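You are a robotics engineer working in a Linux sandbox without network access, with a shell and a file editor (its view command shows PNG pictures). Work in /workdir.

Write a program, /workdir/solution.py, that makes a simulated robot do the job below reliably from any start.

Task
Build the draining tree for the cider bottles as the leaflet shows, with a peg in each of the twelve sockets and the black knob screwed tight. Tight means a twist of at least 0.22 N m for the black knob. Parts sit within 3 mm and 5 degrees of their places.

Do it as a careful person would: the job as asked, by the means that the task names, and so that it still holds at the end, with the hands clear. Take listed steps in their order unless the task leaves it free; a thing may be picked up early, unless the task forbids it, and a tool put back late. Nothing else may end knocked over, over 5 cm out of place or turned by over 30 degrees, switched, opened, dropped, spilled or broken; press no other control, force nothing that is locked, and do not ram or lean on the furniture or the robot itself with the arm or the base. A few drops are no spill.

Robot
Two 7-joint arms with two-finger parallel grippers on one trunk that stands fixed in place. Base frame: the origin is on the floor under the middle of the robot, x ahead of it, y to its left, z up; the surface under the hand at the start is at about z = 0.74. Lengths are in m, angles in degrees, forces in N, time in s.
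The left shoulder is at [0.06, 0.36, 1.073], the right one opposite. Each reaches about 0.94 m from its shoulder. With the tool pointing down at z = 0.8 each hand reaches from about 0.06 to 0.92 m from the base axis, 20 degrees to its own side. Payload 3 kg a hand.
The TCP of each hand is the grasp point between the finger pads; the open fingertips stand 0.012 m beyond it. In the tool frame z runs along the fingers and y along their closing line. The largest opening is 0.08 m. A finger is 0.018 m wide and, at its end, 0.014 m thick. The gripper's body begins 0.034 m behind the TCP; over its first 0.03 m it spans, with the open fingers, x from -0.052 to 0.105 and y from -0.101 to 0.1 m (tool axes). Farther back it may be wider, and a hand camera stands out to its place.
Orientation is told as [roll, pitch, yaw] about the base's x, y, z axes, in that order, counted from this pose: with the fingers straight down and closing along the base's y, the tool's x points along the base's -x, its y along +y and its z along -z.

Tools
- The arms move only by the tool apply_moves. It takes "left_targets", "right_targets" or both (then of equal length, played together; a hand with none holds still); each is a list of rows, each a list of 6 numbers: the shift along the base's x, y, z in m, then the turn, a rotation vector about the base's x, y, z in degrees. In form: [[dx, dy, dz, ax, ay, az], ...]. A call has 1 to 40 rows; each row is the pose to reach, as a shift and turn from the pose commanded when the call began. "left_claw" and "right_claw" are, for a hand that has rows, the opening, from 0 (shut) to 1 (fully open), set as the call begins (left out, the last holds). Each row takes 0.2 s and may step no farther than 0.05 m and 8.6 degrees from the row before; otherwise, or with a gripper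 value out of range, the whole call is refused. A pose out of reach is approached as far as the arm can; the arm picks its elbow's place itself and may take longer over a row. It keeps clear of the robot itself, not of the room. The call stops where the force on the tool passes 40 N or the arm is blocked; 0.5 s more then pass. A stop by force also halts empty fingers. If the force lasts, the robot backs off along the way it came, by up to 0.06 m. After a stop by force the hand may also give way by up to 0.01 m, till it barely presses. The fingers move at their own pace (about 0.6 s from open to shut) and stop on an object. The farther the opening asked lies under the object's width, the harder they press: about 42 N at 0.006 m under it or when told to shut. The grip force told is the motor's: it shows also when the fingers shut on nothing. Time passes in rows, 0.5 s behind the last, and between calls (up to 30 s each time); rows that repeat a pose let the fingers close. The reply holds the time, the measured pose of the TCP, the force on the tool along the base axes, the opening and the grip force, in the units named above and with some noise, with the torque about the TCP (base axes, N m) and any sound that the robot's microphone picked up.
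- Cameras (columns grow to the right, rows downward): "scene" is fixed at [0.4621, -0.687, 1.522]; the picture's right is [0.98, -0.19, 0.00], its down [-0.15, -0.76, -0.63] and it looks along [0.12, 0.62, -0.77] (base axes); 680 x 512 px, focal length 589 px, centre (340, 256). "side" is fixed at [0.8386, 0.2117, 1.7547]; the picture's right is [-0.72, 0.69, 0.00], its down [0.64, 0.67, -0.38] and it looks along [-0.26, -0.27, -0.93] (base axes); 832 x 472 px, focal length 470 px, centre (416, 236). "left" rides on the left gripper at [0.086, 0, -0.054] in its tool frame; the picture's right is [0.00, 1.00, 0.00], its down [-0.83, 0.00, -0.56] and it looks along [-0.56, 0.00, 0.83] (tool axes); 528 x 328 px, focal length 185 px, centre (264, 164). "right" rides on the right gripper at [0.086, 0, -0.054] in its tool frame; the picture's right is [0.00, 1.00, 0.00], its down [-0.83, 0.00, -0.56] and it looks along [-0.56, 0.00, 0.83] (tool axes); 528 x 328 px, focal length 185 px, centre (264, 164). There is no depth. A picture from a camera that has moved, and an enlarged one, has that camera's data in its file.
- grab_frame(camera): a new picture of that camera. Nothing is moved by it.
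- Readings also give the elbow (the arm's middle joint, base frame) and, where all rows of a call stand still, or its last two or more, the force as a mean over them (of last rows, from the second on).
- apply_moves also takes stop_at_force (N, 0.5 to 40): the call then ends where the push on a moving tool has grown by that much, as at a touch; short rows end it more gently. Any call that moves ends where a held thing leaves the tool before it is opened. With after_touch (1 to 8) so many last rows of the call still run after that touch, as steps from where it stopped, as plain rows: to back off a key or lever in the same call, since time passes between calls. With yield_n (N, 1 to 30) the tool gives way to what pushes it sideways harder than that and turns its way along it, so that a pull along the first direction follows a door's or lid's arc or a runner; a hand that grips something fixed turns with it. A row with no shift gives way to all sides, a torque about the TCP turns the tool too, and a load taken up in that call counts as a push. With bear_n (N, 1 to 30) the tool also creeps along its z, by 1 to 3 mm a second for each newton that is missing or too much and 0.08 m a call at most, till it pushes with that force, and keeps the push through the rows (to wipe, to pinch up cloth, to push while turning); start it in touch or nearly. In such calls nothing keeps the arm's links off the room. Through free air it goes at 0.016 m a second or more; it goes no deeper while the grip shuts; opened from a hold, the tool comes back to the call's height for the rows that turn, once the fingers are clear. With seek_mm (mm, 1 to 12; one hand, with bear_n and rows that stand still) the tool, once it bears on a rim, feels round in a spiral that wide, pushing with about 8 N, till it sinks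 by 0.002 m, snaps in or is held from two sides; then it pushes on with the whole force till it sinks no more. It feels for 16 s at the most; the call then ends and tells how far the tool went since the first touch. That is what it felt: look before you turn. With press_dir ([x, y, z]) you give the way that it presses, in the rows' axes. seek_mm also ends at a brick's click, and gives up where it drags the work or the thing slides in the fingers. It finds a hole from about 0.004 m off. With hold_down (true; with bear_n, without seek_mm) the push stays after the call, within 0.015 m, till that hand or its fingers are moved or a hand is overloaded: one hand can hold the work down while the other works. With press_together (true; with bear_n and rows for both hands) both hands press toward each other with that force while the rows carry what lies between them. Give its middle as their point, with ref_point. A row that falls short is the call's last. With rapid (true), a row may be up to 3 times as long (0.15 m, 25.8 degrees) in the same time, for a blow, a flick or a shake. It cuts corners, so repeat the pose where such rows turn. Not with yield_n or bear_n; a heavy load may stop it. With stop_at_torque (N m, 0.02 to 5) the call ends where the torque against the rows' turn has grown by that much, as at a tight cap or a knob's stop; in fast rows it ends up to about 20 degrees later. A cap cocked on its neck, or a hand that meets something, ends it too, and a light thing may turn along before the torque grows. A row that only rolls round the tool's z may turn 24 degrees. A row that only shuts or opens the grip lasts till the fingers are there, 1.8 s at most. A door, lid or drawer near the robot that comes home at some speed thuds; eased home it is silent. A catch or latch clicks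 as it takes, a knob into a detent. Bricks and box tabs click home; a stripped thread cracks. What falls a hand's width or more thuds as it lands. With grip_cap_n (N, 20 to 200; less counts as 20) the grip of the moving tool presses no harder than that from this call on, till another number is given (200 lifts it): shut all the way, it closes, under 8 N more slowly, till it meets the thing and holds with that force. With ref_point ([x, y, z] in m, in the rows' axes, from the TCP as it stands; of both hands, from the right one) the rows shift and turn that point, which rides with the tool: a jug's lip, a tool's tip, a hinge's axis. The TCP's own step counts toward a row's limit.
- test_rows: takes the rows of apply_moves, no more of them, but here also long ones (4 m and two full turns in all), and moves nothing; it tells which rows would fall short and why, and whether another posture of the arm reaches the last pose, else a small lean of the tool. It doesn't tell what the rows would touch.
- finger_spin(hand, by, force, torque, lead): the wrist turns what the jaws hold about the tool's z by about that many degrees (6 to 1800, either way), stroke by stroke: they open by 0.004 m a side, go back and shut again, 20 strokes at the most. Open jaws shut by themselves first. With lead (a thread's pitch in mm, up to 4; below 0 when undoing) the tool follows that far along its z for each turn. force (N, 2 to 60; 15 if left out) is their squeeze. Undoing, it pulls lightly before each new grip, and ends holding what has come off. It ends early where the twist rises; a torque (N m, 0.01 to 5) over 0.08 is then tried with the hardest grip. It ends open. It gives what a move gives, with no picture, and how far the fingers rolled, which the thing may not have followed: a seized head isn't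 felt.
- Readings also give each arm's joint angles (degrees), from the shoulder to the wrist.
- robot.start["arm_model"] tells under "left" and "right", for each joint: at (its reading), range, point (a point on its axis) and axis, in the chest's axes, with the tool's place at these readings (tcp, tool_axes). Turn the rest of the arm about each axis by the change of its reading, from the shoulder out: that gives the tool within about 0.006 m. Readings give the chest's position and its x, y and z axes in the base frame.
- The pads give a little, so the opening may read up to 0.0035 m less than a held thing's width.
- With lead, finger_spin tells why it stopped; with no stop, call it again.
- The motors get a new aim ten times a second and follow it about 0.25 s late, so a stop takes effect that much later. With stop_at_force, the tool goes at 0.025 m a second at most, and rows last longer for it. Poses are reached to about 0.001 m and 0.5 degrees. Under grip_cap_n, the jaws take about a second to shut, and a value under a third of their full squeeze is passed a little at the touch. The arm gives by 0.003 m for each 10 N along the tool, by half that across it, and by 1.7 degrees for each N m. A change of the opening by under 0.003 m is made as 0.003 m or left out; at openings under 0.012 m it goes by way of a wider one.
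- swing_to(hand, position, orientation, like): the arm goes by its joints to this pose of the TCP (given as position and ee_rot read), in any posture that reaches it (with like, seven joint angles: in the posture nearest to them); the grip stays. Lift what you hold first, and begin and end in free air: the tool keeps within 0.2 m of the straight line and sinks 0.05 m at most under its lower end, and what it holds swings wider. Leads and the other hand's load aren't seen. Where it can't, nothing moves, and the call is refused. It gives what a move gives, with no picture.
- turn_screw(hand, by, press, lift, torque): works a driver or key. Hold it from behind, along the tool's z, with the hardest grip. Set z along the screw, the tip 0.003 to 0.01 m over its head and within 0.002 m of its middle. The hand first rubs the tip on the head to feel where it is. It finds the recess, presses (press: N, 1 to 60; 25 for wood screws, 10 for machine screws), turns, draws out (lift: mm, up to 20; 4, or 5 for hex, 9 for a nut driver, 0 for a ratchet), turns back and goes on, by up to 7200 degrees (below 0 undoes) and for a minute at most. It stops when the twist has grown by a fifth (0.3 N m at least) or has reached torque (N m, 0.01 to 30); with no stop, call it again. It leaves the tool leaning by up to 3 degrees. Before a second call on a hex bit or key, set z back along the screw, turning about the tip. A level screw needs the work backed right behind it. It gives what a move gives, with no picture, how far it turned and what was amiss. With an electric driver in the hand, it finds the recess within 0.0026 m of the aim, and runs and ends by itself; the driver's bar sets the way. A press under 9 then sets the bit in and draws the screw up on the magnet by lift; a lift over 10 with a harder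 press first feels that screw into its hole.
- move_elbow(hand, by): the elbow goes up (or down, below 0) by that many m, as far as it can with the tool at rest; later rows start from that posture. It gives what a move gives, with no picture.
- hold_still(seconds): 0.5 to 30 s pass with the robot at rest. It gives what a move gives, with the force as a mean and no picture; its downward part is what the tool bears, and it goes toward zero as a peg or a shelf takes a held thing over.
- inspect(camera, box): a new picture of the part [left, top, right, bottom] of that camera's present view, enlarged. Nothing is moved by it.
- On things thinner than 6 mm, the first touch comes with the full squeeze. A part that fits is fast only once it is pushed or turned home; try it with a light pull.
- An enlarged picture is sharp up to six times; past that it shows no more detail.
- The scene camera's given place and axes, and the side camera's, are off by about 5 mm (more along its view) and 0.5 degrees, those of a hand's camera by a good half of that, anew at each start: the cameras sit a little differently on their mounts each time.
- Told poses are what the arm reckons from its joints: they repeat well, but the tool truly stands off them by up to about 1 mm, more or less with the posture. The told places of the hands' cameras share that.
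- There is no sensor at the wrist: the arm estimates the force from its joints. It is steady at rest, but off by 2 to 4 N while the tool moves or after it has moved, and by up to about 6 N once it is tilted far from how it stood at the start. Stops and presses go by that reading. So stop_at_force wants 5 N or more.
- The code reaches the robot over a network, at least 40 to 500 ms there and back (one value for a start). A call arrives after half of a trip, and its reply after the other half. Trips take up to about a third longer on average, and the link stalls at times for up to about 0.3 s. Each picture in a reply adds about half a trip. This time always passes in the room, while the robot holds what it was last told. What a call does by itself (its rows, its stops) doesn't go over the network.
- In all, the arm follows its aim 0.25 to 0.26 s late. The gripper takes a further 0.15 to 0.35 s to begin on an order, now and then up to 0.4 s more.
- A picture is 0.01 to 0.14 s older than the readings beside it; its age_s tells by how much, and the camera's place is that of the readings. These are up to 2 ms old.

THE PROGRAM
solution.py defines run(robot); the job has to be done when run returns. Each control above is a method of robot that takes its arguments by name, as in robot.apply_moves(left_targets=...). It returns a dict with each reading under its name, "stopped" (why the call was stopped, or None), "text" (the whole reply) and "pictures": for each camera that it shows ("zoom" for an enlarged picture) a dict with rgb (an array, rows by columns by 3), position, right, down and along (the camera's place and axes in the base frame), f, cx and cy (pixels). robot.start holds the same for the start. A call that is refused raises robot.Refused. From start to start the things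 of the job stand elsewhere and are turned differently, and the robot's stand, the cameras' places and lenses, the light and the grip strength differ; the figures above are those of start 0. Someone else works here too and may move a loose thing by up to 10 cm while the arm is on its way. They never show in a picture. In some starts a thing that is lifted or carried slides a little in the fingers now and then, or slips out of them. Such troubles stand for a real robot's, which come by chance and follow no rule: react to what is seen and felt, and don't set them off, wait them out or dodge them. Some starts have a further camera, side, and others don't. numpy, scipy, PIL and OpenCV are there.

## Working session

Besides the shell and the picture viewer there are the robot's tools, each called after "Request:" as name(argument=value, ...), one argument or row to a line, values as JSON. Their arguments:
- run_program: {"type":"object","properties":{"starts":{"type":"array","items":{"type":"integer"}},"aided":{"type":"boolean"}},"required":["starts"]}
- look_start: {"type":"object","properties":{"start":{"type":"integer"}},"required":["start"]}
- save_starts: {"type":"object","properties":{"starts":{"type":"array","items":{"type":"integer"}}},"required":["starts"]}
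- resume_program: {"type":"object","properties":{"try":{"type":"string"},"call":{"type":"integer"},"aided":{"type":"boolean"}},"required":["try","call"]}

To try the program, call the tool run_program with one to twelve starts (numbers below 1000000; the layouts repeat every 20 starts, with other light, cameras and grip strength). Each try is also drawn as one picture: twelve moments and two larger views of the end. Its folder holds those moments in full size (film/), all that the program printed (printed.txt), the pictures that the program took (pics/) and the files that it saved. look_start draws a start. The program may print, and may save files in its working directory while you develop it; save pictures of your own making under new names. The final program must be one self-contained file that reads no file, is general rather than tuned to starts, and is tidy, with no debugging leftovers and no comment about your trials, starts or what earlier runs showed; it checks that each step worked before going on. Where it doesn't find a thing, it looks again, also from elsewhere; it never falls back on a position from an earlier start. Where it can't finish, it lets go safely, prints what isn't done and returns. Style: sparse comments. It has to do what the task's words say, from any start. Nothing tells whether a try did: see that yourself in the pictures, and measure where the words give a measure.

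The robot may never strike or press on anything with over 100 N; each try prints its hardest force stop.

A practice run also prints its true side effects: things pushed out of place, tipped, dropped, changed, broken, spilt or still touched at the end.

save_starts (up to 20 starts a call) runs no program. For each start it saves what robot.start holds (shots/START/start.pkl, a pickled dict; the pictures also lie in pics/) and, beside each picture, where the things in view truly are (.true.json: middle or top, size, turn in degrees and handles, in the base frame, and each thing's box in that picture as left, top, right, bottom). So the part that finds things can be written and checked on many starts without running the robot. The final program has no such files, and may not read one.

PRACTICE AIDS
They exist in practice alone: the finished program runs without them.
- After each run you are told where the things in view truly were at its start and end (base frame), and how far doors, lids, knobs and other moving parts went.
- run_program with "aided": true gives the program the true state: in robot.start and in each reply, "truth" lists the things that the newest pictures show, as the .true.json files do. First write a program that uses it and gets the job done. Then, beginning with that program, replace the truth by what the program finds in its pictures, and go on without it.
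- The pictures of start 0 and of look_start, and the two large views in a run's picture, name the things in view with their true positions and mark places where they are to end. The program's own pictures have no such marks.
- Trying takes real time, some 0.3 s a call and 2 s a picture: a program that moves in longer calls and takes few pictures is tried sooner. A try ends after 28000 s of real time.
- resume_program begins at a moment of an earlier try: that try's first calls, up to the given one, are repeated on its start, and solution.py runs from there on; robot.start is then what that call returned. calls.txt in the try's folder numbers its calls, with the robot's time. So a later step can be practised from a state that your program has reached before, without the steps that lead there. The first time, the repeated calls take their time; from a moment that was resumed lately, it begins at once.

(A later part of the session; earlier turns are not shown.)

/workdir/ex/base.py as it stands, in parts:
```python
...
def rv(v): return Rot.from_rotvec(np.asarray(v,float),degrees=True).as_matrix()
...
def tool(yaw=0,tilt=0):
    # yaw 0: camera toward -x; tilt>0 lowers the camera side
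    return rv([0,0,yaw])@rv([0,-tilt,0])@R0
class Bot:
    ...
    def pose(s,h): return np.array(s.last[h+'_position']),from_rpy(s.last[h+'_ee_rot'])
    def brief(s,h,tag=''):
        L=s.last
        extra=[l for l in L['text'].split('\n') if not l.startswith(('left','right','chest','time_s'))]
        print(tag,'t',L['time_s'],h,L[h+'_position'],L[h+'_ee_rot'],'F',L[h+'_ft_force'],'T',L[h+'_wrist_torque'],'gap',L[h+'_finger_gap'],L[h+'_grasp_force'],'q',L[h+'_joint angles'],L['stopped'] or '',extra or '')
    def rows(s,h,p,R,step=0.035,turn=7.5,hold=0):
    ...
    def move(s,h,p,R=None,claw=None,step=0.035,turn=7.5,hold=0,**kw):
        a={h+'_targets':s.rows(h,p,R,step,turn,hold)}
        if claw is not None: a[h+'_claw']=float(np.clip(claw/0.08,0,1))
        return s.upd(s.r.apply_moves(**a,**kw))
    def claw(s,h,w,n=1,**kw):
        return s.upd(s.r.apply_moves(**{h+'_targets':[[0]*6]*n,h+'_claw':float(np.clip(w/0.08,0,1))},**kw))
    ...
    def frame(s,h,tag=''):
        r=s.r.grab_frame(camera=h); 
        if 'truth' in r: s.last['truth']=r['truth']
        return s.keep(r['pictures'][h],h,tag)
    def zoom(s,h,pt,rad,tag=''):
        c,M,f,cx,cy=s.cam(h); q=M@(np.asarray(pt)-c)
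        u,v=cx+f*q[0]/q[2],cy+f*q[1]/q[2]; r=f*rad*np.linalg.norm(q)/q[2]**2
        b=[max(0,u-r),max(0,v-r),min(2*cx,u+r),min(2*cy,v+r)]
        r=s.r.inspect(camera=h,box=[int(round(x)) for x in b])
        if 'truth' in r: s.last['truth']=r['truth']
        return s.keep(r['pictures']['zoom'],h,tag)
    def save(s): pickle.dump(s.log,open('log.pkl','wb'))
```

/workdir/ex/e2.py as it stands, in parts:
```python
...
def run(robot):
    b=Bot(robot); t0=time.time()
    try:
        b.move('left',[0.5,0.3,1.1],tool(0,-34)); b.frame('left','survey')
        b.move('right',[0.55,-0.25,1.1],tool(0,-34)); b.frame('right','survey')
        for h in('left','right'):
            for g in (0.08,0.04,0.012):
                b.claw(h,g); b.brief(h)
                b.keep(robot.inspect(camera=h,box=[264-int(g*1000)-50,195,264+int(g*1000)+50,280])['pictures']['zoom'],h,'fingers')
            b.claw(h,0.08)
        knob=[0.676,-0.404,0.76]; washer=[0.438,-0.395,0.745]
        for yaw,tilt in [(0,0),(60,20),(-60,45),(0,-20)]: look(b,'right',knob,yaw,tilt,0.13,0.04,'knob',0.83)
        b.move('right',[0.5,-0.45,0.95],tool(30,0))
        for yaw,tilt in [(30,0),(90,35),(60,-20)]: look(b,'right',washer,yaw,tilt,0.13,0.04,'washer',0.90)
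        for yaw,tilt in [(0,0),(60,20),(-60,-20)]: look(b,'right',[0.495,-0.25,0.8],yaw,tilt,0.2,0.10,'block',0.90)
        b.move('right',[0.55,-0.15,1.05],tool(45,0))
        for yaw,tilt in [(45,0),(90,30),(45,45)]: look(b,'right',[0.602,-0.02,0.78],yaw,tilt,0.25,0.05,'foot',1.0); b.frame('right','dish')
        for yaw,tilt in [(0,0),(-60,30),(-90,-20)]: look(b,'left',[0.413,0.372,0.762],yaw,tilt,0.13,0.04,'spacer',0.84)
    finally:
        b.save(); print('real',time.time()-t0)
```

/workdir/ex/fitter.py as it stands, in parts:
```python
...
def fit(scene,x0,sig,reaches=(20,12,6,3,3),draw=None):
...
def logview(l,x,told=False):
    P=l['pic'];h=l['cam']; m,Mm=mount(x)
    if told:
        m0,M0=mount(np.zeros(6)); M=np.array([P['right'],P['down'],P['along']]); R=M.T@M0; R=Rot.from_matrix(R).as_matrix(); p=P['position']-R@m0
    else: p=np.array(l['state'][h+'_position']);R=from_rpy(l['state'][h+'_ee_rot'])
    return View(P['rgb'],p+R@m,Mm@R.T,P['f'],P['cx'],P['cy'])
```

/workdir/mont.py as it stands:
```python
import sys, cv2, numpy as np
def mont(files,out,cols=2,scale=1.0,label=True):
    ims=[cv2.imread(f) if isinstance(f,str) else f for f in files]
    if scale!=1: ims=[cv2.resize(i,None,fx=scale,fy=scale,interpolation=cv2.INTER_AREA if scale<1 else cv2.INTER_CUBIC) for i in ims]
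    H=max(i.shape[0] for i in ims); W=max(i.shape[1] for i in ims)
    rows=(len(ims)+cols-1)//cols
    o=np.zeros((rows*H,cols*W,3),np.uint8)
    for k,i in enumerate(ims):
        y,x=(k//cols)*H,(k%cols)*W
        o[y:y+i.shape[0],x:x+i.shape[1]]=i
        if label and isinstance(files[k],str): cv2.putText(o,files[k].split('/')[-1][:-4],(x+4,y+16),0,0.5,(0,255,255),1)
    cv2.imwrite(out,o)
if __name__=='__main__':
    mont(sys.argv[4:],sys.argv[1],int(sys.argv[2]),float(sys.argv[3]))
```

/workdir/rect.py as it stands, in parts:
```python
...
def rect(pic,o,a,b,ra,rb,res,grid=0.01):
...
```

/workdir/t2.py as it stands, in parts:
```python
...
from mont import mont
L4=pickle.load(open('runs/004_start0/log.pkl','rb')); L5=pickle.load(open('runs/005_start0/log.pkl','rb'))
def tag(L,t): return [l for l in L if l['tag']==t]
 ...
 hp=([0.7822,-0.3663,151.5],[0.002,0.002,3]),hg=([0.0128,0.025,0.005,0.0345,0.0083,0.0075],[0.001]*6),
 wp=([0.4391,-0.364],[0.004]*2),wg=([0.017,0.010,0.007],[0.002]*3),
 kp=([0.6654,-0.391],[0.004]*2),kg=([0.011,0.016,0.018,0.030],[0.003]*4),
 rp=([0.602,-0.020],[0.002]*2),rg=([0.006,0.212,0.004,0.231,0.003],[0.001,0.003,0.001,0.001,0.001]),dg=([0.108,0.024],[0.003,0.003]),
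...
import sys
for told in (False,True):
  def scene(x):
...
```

View /workdir/v/a.png

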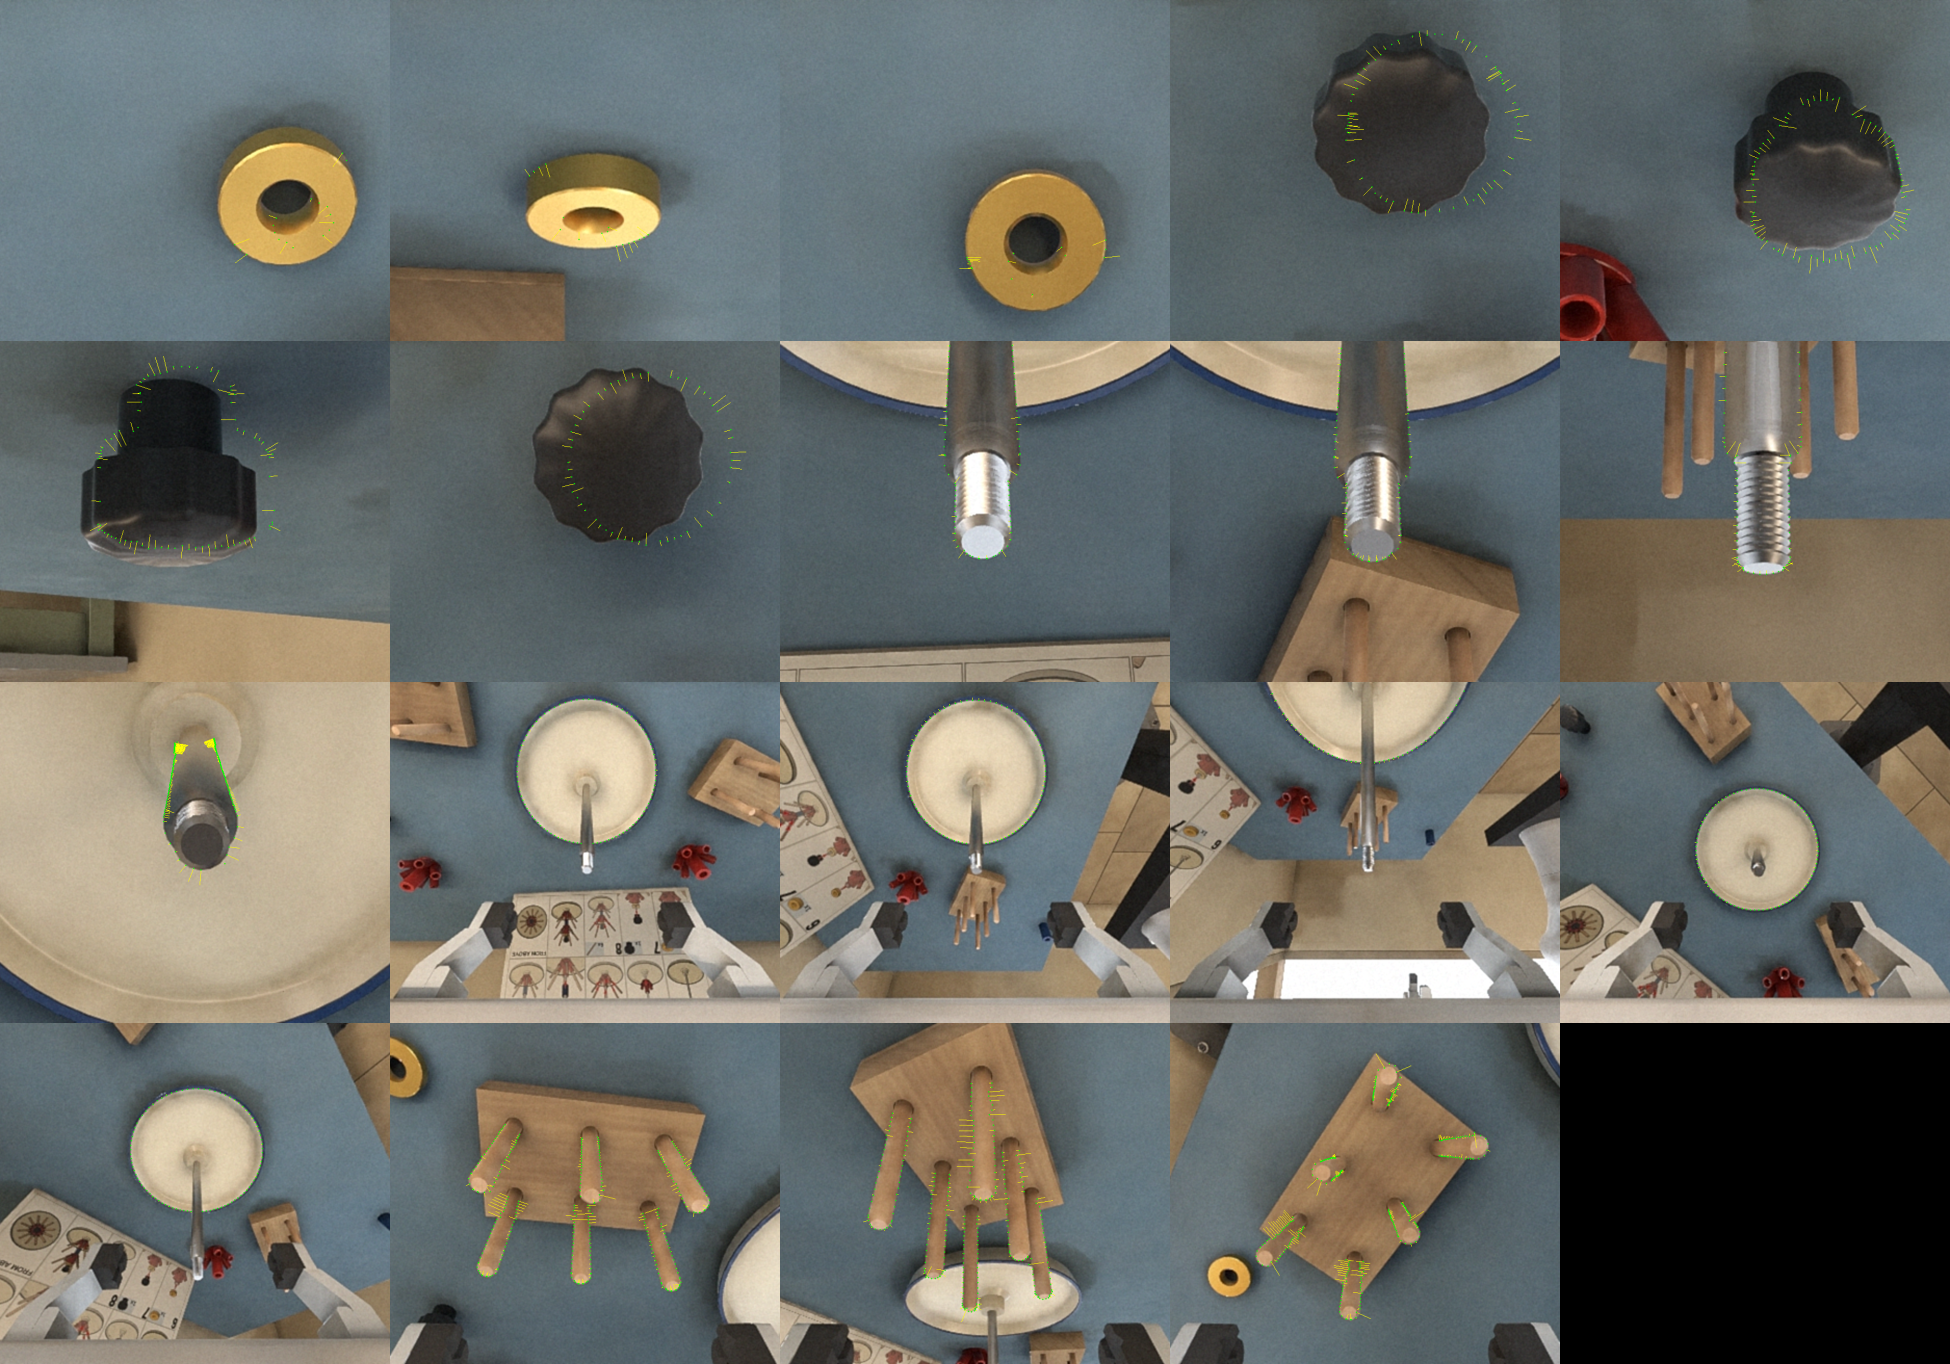

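```bash
cd /workdir; sed -i 's/wp=(\[0.4391,-0.364\]/wp=([0.437,-0.373]/; s/kp=(\[0.6654,-0.391\]/kp=([0.6654,-0.399]/; s/for told in (False,True)/for told in (False,)/; s/D\[6:\]/D[6:13]/' t2.py; python3 t2.py; python3 - <<'EOF'
from rect import *
from mont import mont
L=pickle.load(open('runs/005_start0/log.pkl','rb'))
F=[l for l in L if l['tag']=='fingers']
for l in F: print(l['cam'],l['pic']['f'],l['pic']['cx'],l['pic']['cy'],l['state'][l['cam']+'_finger_gap'])
ims=[]
for l in (F[4],F[5]):
    im=cv2.resize(l['pic']['rgb'][40:300,:,::-1],None,fx=3,fy=3,interpolation=cv2.INTER_CUBIC)
    for x in range(0,528,20): cv2.line(im,(3*x,0),(3*x,8),(0,255,255),1); cv2.putText(im,str(x),(3*x,20),0,0.4,(0,255,255),1)
    for y in range(40,300,20): cv2.line(im,(0,3*(y-40)),(8,3*(y-40)),(0,255,255),1); cv2.putText(im,str(y),(10,3*(y-40)+4),0,0.4,(0,255,255),1)
    ims.append(im)
mont(ims,'v/b.png',1)
EOF
```

```text
m [   1.15   -0.97   -5.78 -161.82 -210.3  -112.09] [ 0.12  0.08  0.15 30.41 38.07 62.77]
z [740.22] [0.09]
hp [   782.22   -366.31 151682.97] [ 0.03  0.03 84.68]
hg [12.87 25.01  4.54 33.92  8.34  7.47] [0.09 0.12 0.72 0.1  0.03 0.05]
wp [ 435.93 -370.61] [0.08 0.09]
wg [16.8   9.84  7.7 ] [0.06 0.17 0.08]
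kp [ 664.4 -397.3] [0.05 0.07]
kg [11.79 19.08 19.53 31.31] [0.09 0.2  0.05 0.13]
rp [601.69 -19.81] [0.04 0.04]
rg [  5.97 212.57   4.03 231.18   3.4 ] [0.03 0.19 0.03 0.16 0.12]
dg [108.83  21.91] [0.26 0.67]
pp [   495.37   -250.6  -96160.3 ] [ 0.06  0.06 89.58]
pg [48.31 48.28  5.07  1.96  3.72] [0.08 0.11 0.04 0.23 0.14]
0.39331029376969606 0.7828722002635046
left 375.9 264.0 14.7 0.08
left 542.9 264.0 -51.6 0.04
left 714.2 264.0 -119.6 0.012
right 375.9 264.0 14.7 0.08
right 542.9 264.0 -51.6 0.04
right 714.2 264.0 -119.6 0.012
```

View /workdir/v/a.png

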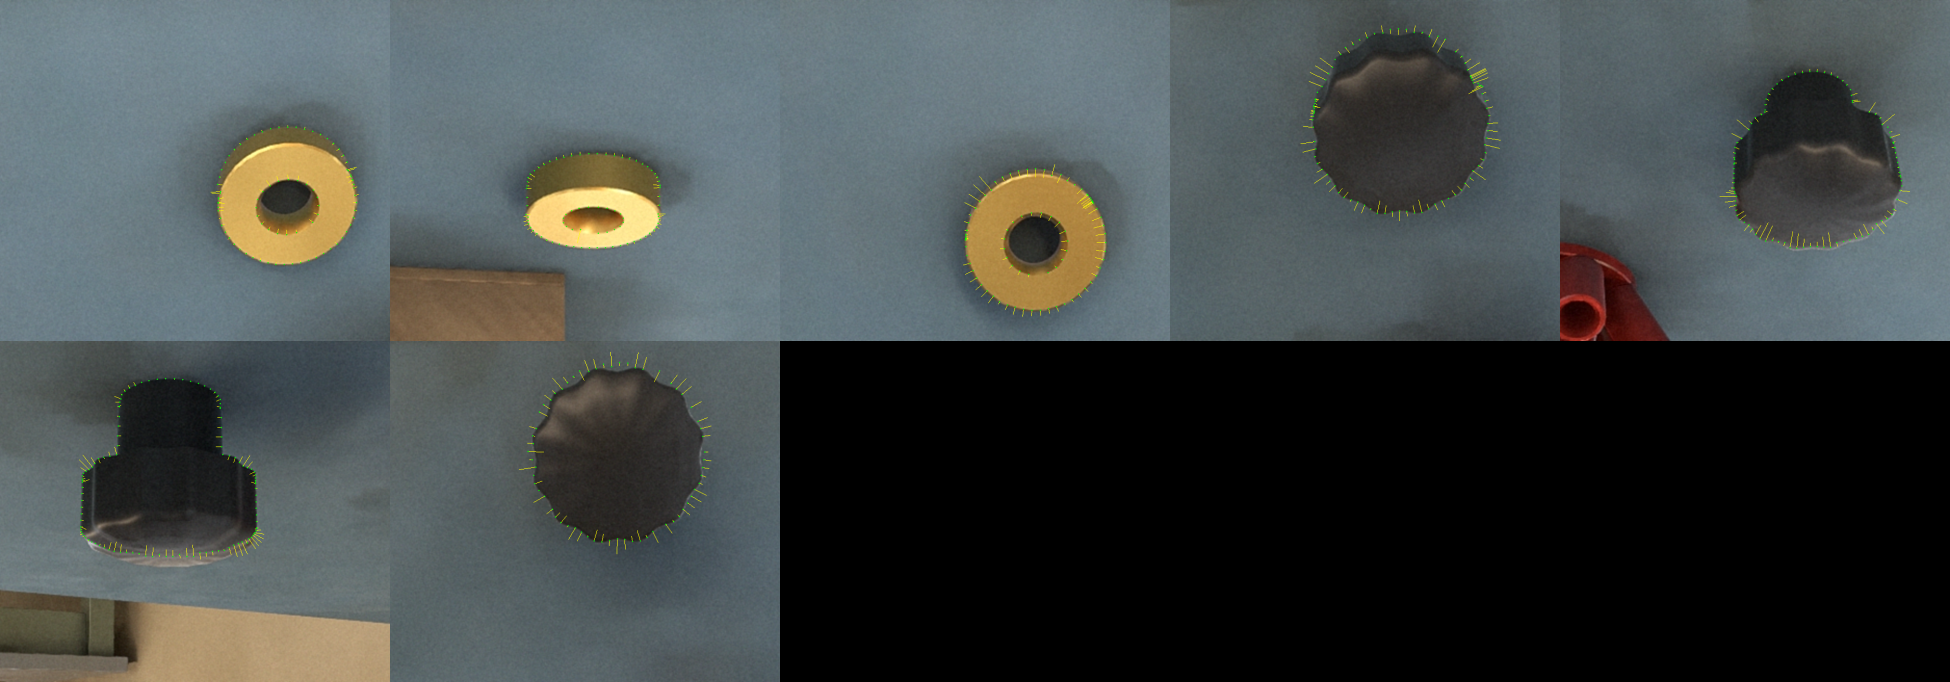

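View /workdir/v/b.png

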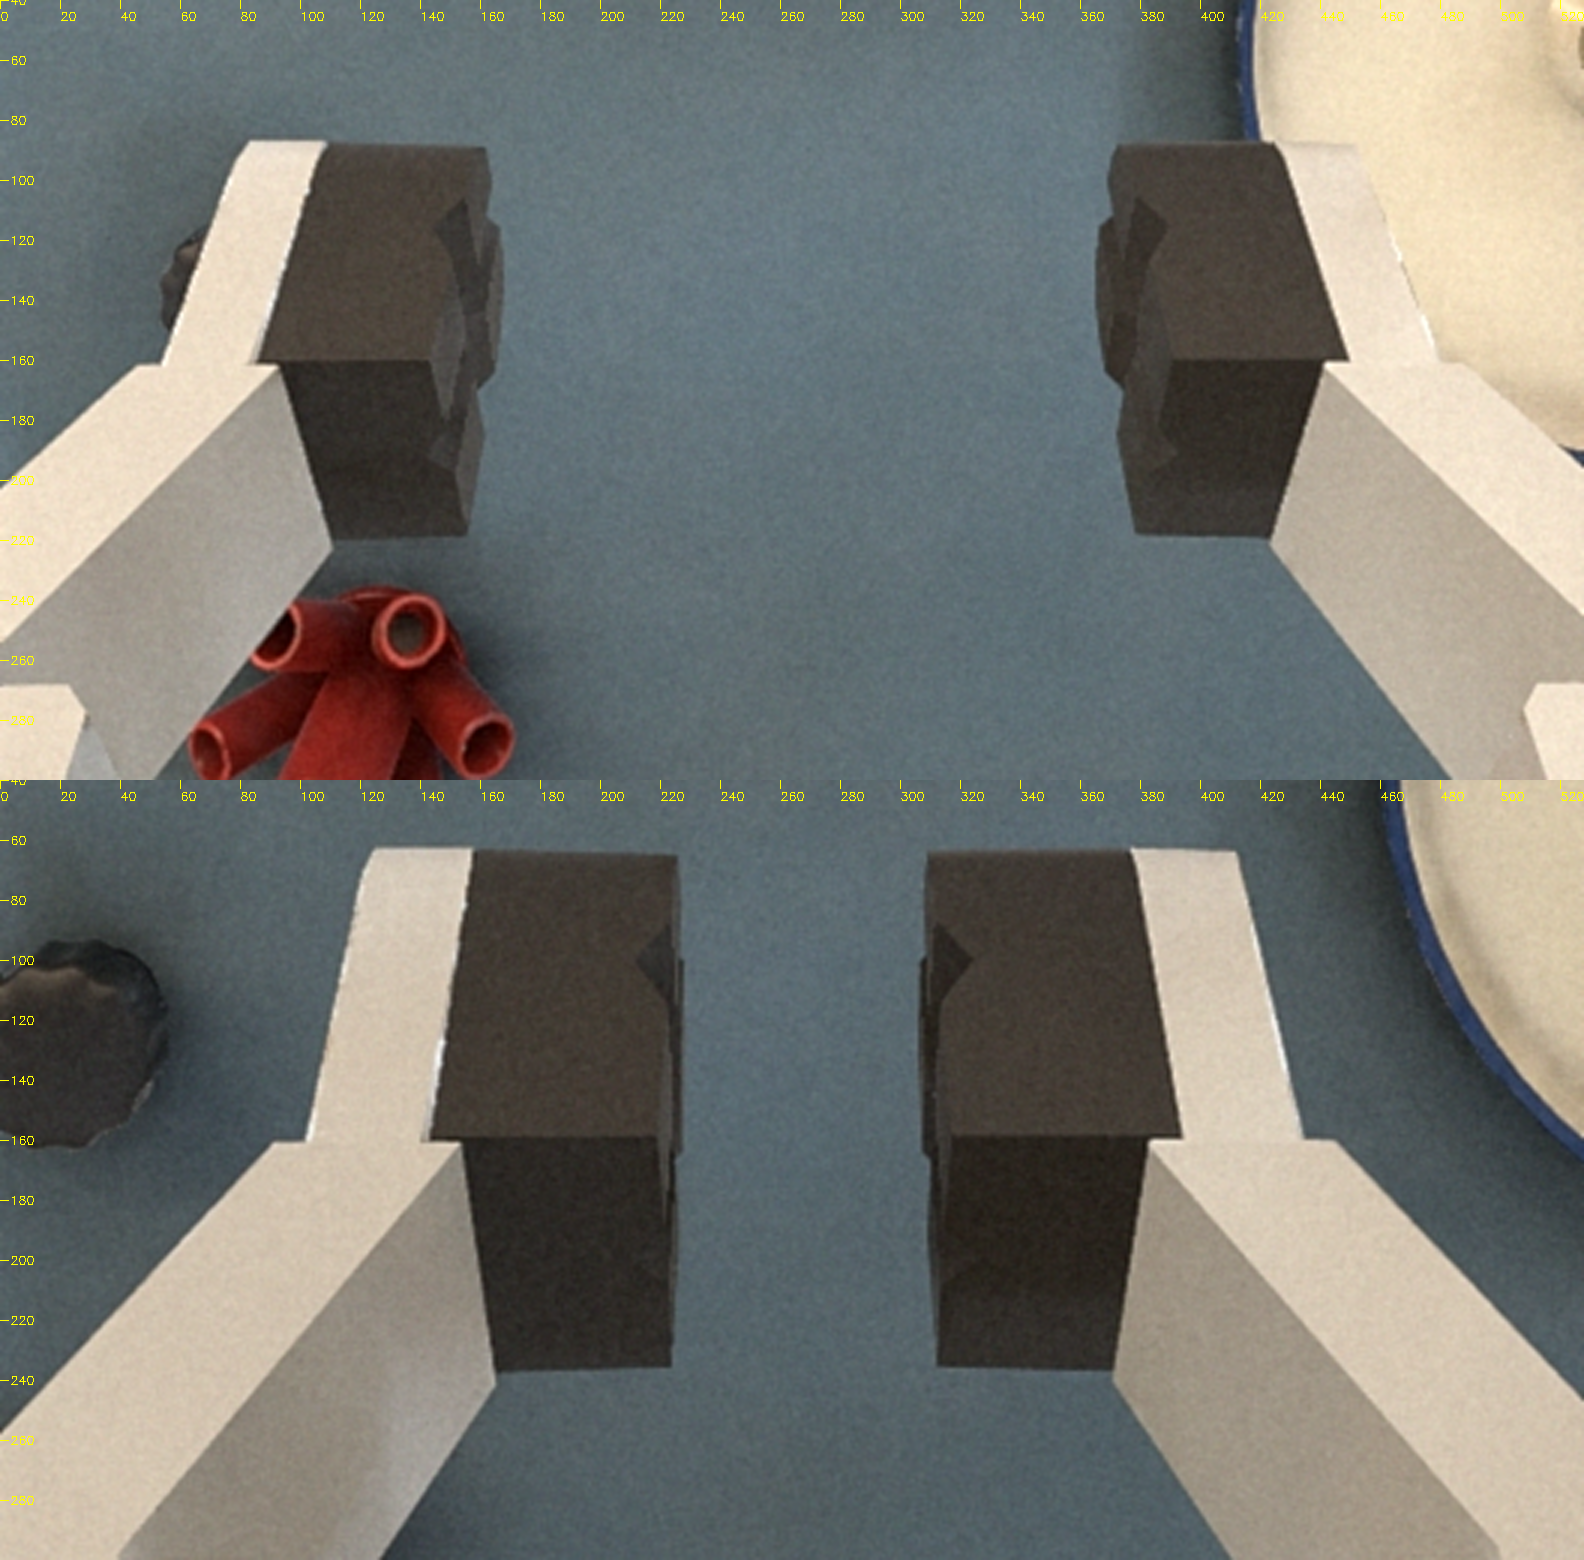

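```bash
cd /workdir; cat > ex/models.py <<'EOF'
def shift(cyl,p,R=np.eye(3)):
    cyl=np.array(cyl,float); cyl[:,:3]=cyl[:,:3]@R.T+p; cyl[:,3:6]=cyl[:,3:6]@R.T+p; return cyl
def sock(k):
    a=np.radians(60*k); e=np.array([np.cos(a),np.sin(a),0])
    return 0.0363*e+[0,0,0.0342],e*np.sin(np.radians(35))+[0,0,np.cos(np.radians(35))]
def hub(p,R):
    cyl=[[0,0,0,0,0,0.066,0.0129],[0,0,0,0,0,0.005,0.025],[0,0,0.065,0,0,0.066,0.0075]]; cnt=[(16,0,40),(2,40,40),(0,0,30)]
    for k in range(6):
        m,d=sock(k); cyl.append([*(m-0.034*d),*m,0.0083]); cnt.append((14,0,30))
    return shift(cyl,p,R),cnt,[2],red
MR=np.array([1.15e-3,-0.97e-3,-5.5e-3,-0.16,-0.21,-0.11])
def fithub(b,p,yaw,sig,tag='hub'):
    b.zoom('right',np.array(p)+[0,0,0.03],0.055,tag); v=logview(b.log[-1],MR)
    x,q=fit(lambda x:[(v,*hub(x[:3],rv([x[4],x[5],0])@rv([0,0,x[3]])))],[*p,yaw,0,0],sig,(25,20,12,8,5,3))
    print(tag,x[:3]*1000,x[3:],round(q['med'],2),round(q['inl'],2)); return x
def along(R,axis_pt): pass
EOF
cat > ex/e3.py <<'EOF'
import time
def run(robot):
    b=Bot(robot); t0=time.time(); h='right'
    try:
        b.move('left',[0.45,0.45,1.1],tool(0))
        hp=np.array([0.7822,-0.3663,0.74]); rod=np.array([0.6017,-0.0198,0.74])
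        R=tool(1.7,56); off=R@[0,0,0.004]
        g=hp+[0,0,0.058]-off
        b.move(h,[0.7,-0.37,1.0],R,claw=0.045); b.brief(h)
        b.move(h,g+[0,0,0.06],R); b.brief(h)
        b.move(h,g,R,step=0.015); b.brief(h,'at grip')
        b.frame(h,'grip')
        b.claw(h,0.015,n=3); b.brief(h,'closed')
        b.frame(h,'grip'); 
        R2=tool(31.7,56); off=R2@[0,0,0.004]
        b.move(h,g+[0,0,0.27],R); b.brief(h,'lifted'); b.frame(h,'held')
        t=rod+[0,0,0.058]-off
        b.move(h,t+[0,0,0.25],R2); b.move(h,t+[0,0,0.24],R2);b.brief(h,'above'); b.frame(h,'above'); b.zoom('scene',rod+[0,0,0.24],0.08)
        for z in (0.215,0.19,0.16,0.12,0.08,0.05,0.015):
            r=b.move(h,t+[0,0,z],R2,step=0.01,stop_at_force=7); b.brief(h,str(z))
            if r['stopped']: break
        b.frame(h,'down'); b.zoom('scene',rod+[0,0,0.1],0.15)
        b.claw(h,0.04,n=2); b.brief(h,'open')
        p,_=b.pose(h); b.move(h,p-R2[:,2]*0.05,R2); b.move(h,p-R2[:,2]*0.08+[0,0,0.1],R2)
        R=tool(31.7,0); b.move(h,rod+[-0.06,-0.04,0.18],R); b.brief(h)
        x=fithub(b,rod+[0,0,0.027],181.7,[0.002,0.002,0.004,5,1,1])
    finally:
        b.save(); print('real',time.time()-t0)
EOF
cat ex/base.py ex/fitter.py ex/models.py ex/e3.py > solution.py
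```

```text
(no output)
```

Request:
run_program(
  starts=[0],
  aided=true,
)

```text
start 0: the program ran to its end; ended at 29 s after 27 calls; force stops 0; side effects: none; picture: runs/006_start0/film.png
truly, at the start (base frame, m): enamel drip dish middle [0.602, -0.02, 0.856], turned -72.0 degrees; six-socket hub middle [0.75, 0.197, 0.773], turned 104.0 degrees; tree peg middle [0.598, 0.29, 0.799], turned -111.0 degrees; tree peg middle [0.581, 0.245, 0.799], turned -111.0 degrees; tree peg middle [0.564, 0.2, 0.799], turned -111.0 degrees; tree peg middle [0.643, 0.273, 0.799], turned -111.0 degrees; tree peg middle [0.626, 0.228, 0.799], turned -111.0 degrees; tree peg middle [0.608, 0.183, 0.799], turned -111.0 degrees; six-socket hub middle [0.782, -0.366, 0.773], turned 152.0 degrees; tree peg middle [0.477, -0.2, 0.799], turned -96.0 degrees; tree peg middle [0.472, -0.248, 0.799], turned -96.0 degrees; tree peg middle [0.466, -0.295, 0.799], turned -96.0 degrees; tree peg middle [0.525, -0.205, 0.799], turned -96.0 degrees; tree peg middle [0.519, -0.253, 0.799], turned -96.0 degrees; tree peg middle [0.514, -0.301, 0.799], turned -96.0 degrees; blue spacer middle [0.413, 0.372, 0.762], turned 160.0 degrees
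truly, at the end (base frame, m): enamel drip dish middle [0.539, 0.016, 0.856], turned -72.0 degrees; six-socket hub middle [0.75, 0.197, 0.773], turned 104.0 degrees; tree peg middle [0.598, 0.29, 0.799], turned -111.0 degrees; tree peg middle [0.581, 0.245, 0.799], turned -111.0 degrees; tree peg middle [0.564, 0.2, 0.799], turned -111.0 degrees; tree peg middle [0.643, 0.273, 0.799], turned -111.0 degrees; tree peg middle [0.626, 0.228, 0.799], turned -111.0 degrees; tree peg middle [0.608, 0.183, 0.799], turned -111.0 degrees; six-socket hub middle [0.782, -0.366, 0.773], turned 152.0 degrees; tree peg middle [0.477, -0.2, 0.799], turned -96.0 degrees; tree peg middle [0.472, -0.248, 0.799], turned -96.0 degrees; tree peg middle [0.466, -0.295, 0.799], turned -96.0 degrees; tree peg middle [0.525, -0.205, 0.799], turned -96.0 degrees; tree peg middle [0.519, -0.253, 0.799], turned -96.0 degrees; tree peg middle [0.514, -0.301, 0.799], turned -96.0 degrees; blue spacer middle [0.413, 0.372, 0.762], turned 160.0 degrees
t [0.7366, -0.3685, 0.9348] [0.2, -55.4, 1.5] F [-2.0, -1.7, 0.3] T [0.28, -0.41, 0.07] gap 0.015 0.1 q [-10.0, 31.1, 9.5, 126.6, -0.4, -32.6, -5.6]  
lifted t 11.0 right [0.7791, -0.3663, 1.0701] [0.1, -55.9, 1.6] F [-1.1, -1.4, -1.5] T [0.08, -0.48, 0.0] gap 0.015 0.2 q [-10.1, 19.3, 10.2, 119.1, 0.2, -14.0, -4.2]  
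above t 14.9 right [0.5995, -0.021, 1.0397] [-0.2, -55.6, 31.7] F [-0.4, 0.3, 0.5] T [0.0, -0.27, 0.1] gap 0.015 0.0 q [17.0, 12.1, 18.8, 136.2, 13.4, -24.1, -13.4]  
0.215 t 16.6 right [0.5989, -0.0215, 1.0153] [0.4, -56.0, 31.2] F [-0.3, -0.3, 2.0] T [-0.15, -0.47, 0.01] gap 0.015 0.1 q [16.4, 15.7, 19.1, 136.5, 11.8, -28.1, -12.6]  
0.19 t 18.2 right [0.5984, -0.0219, 0.9906] [-0.1, -56.3, 32.0] F [-1.2, -1.9, 1.6] T [-0.19, -0.37, 0.09] gap 0.015 0.0 q [16.4, 19.5, 19.0, 136.3, 10.5, -31.9, -12.8]  
0.16 t 19.5 right [0.5996, -0.021, 0.9712] [-0.3, -56.0, 32.1] F [-0.5, -1.8, -0.1] T [0.12, -0.43, 0.05] gap 0.015 0.1 q [34.2, 21.5, -2.0, 135.9, 0.1, -33.3, 0.6]  
0.12 t 20.3 right [0.5996, -0.0212, 0.9665] [-0.4, -55.3, 32.1] F [-0.9, -2.0, 1.4] T [-0.03, -0.41, 0.21] gap 0.015 0.1 q [34.1, 21.9, -1.9, 135.7, 0.2, -32.9, 0.5]  
0.08 t 21.1 right [0.6001, -0.0208, 0.9623] [-0.4, -55.3, 32.1] F [-1.0, -0.4, 1.0] T [-0.15, -0.41, 0.08] gap 0.015 0.1 q [34.1, 22.6, -1.9, 135.4, 0.2, -33.2, 0.5]  
0.05 t 21.9 right [0.6005, -0.0206, 0.9566] [-0.4, -54.6, 32.2] F [-0.4, -1.2, 0.8] T [-0.01, -0.34, -0.09] gap 0.015 0.1 q [34.1, 23.1, -1.9, 135.2, 0.2, -32.8, 0.5]  
0.015 t 22.6 right [0.6012, -0.02, 0.953] [-0.4, -54.6, 32.2] F [-1.9, 0.6, 1.9] T [-0.14, -0.49, -0.18] gap 0.015 0.0 q [34.0, 23.7, -1.9, 134.9, 0.2, -33.2, 0.5]  
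open t 24.2 right [0.6013, -0.02, 0.953] [0.2, -54.2, 31.7] F [-1.9, 1.0, -0.1] T [-0.16, -0.64, -0.32] gap 0.04 0.1 q [33.6, 23.5, -1.6, 134.9, -0.2, -32.6, 1.0]  
 t 28.9 right [0.542, -0.0595, 0.9197] [0.2, 0.0, 31.4] F [-0.7, -1.0, 0.5] T [0.37, -0.5, 0.19] gap 0.04 0.1 q [5.2, 16.9, 27.1, 122.8, -11.0, 42.6, 8.1]  
  return _methods._mean(a, axis=axis, dtype=dtype,
  ret = ret.dtype.type(ret / rcount)
hub [601.7 -19.8 767. ] [181.7   0.    0. ] nan 0.0
real 17.20461130142212
```

```bash
cd /workdir; R=$(ls -d runs/* | tail -1); cat $R/printed.txt | cut -c1-260; tail -3 $R/calls.txt; python3 mont.py v/a.png 4 0.72 $(ls $R/pics/*.png | grep -v 000_ )
```

```text
 t 5.6 right [0.6999, -0.3701, 1.0003] [0.0, -55.8, 1.7] F [-0.3, -1.7, 1.0] T [0.31, -0.23, 0.15] gap 0.045 0.1 q [30.7, 22.7, -41.1, 133.1, -31.2, -32.6, 34.0]  
 t 6.9 right [0.7343, -0.3686, 0.9412] [0.0, -55.8, 1.7] F [0.3, -2.0, -1.3] T [0.23, -0.37, 0.17] gap 0.045 0.1 q [-10.1, 30.1, 9.6, 127.4, -0.3, -32.8, -5.7]  
at grip t 7.7 right [0.7368, -0.3685, 0.9347] [0.2, -55.4, 1.5] F [-1.5, -2.6, 0.9] T [0.24, -0.3, 0.11] gap 0.045 0.1 q [-10.0, 31.0, 9.5, 126.6, -0.4, -32.6, -5.6]  
closed t 9.4 right [0.7366, -0.3685, 0.9348] [0.2, -55.4, 1.5] F [-2.0, -1.7, 0.3] T [0.28, -0.41, 0.07] gap 0.015 0.1 q [-10.0, 31.1, 9.5, 126.6, -0.4, -32.6, -5.6]  
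lifted t 11.0 right [0.7791, -0.3663, 1.0701] [0.1, -55.9, 1.6] F [-1.1, -1.4, -1.5] T [0.08, -0.48, 0.0] gap 0.015 0.2 q [-10.1, 19.3, 10.2, 119.1, 0.2, -14.0, -4.2]  
above t 14.9 right [0.5995, -0.021, 1.0397] [-0.2, -55.6, 31.7] F [-0.4, 0.3, 0.5] T [0.0, -0.27, 0.1] gap 0.015 0.0 q [17.0, 12.1, 18.8, 136.2, 13.4, -24.1, -13.4]  
0.215 t 16.6 right [0.5989, -0.0215, 1.0153] [0.4, -56.0, 31.2] F [-0.3, -0.3, 2.0] T [-0.15, -0.47, 0.01] gap 0.015 0.1 q [16.4, 15.7, 19.1, 136.5, 11.8, -28.1, -12.6]  
0.19 t 18.2 right [0.5984, -0.0219, 0.9906] [-0.1, -56.3, 32.0] F [-1.2, -1.9, 1.6] T [-0.19, -0.37, 0.09] gap 0.015 0.0 q [16.4, 19.5, 19.0, 136.3, 10.5, -31.9, -12.8]  
0.16 t 19.5 right [0.5996, -0.021, 0.9712] [-0.3, -56.0, 32.1] F [-0.5, -1.8, -0.1] T [0.12, -0.43, 0.05] gap 0.015 0.1 q [34.2, 21.5, -2.0, 135.9, 0.1, -33.3, 0.6]  
0.12 t 20.3 right [0.5996, -0.0212, 0.9665] [-0.4, -55.3, 32.1] F [-0.9, -2.0, 1.4] T [-0.03, -0.41, 0.21] gap 0.015 0.1 q [34.1, 21.9, -1.9, 135.7, 0.2, -32.9, 0.5]  
0.08 t 21.1 right [0.6001, -0.0208, 0.9623] [-0.4, -55.3, 32.1] F [-1.0, -0.4, 1.0] T [-0.15, -0.41, 0.08] gap 0.015 0.1 q [34.1, 22.6, -1.9, 135.4, 0.2, -33.2, 0.5]  
0.05 t 21.9 right [0.6005, -0.0206, 0.9566] [-0.4, -54.6, 32.2] F [-0.4, -1.2, 0.8] T [-0.01, -0.34, -0.09] gap 0.015 0.1 q [34.1, 23.1, -1.9, 135.2, 0.2, -32.8, 0.5]  
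0.015 t 22.6 right [0.6012, -0.02, 0.953] [-0.4, -54.6, 32.2] F [-1.9, 0.6, 1.9] T [-0.14, -0.49, -0.18] gap 0.015 0.0 q [34.0, 23.7, -1.9, 134.9, 0.2, -33.2, 0.5]  
open t 24.2 right [0.6013, -0.02, 0.953] [0.2, -54.2, 31.7] F [-1.9, 1.0, -0.1] T [-0.16, -0.64, -0.32] gap 0.04 0.1 q [33.6, 23.5, -1.6, 134.9, -0.2, -32.6, 1.0]  
 t 28.9 right [0.542, -0.0595, 0.9197] [0.2, 0.0, 31.4] F [-0.7, -1.0, 0.5] T [0.37, -0.5, 0.19] gap 0.04 0.1 q [5.2, 16.9, 27.1, 122.8, -11.0, 42.6, 8.1]  
numpy/_core/fromnumeric.py:3860: RuntimeWarning: Mean of empty slice.
  return _methods._mean(a, axis=axis, dtype=dtype,
numpy/_core/_methods.py:144: RuntimeWarning: invalid value encountered in scalar divide
  ret = ret.dtype.type(ret / rcount)
hub [601.7 -19.8 767. ] [181.7   0.    0. ] nan 0.0
real 17.20461130142212
25 26.5 s apply_moves
26 28.9 s apply_moves
27 29.2 s inspect
```

View /workdir/v/a.png

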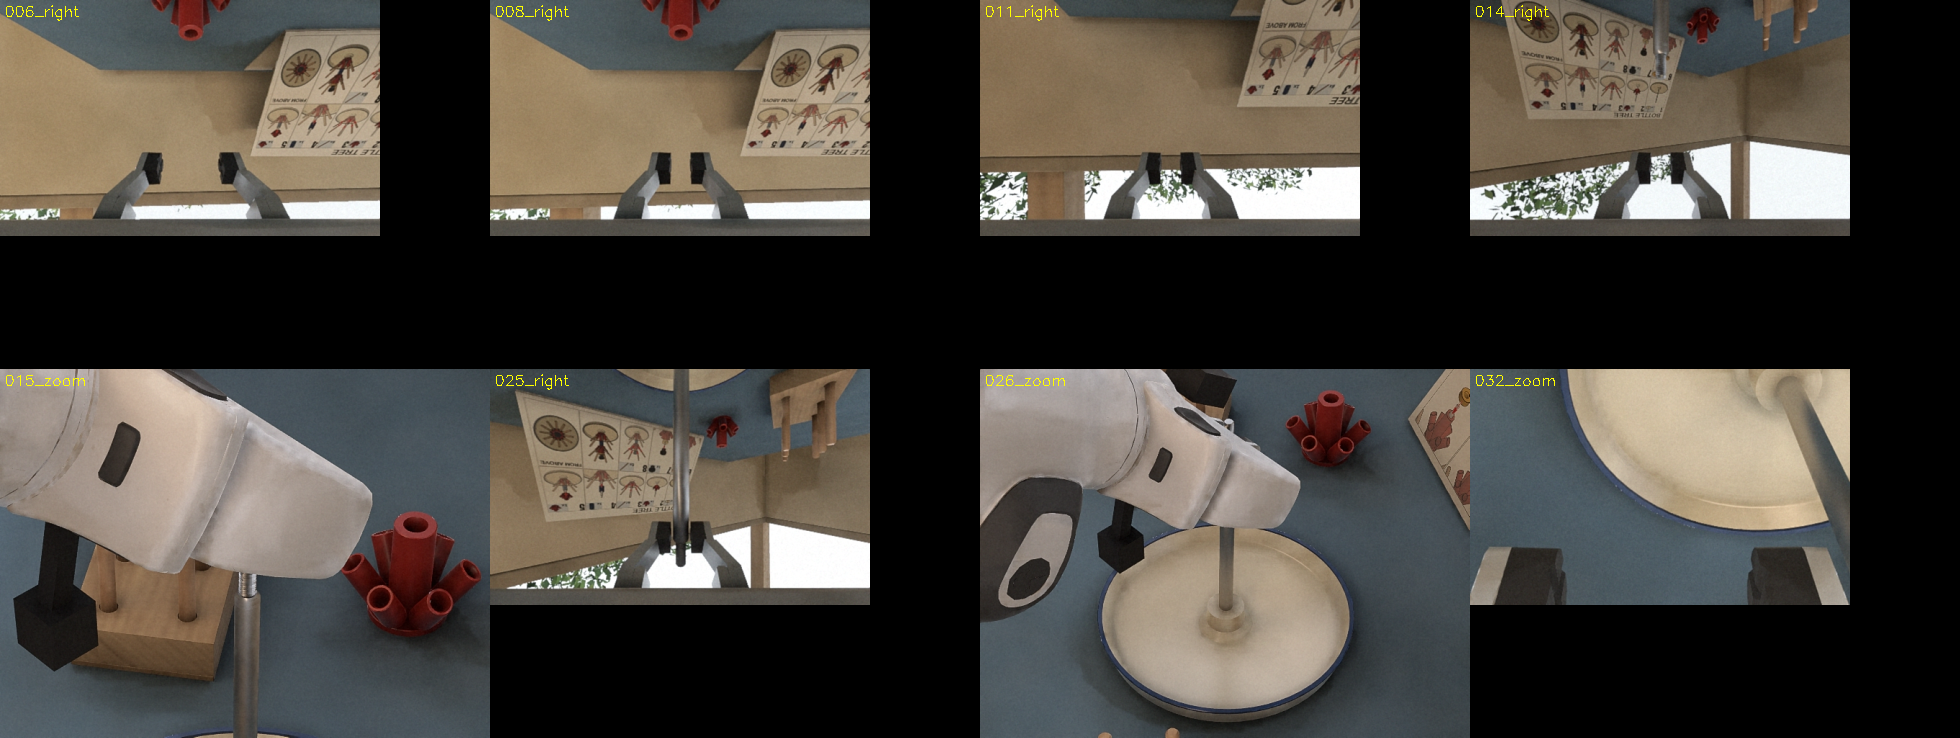

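```bash
cd /workdir; python3 - <<'EOF'
from rect import *
from mont import mont
ims=[]
for i in range(20):
    s=pickle.load(open(f'shots/{i}/start.pkl','rb'))
    P=s['pictures']['side']
    im=rect(P,[0,0,0.74],[0,-1,0],[-1,0,0],(-0.9,0.7),(-1.3,-0.15),0.0042,0.1); cv2.putText(im,str(i),(20,30),0,0.8,(0,255,255),2)
    ims.append(im)
mont(ims,'v/a.png',5)
EOF
```

```text
(no output)
```

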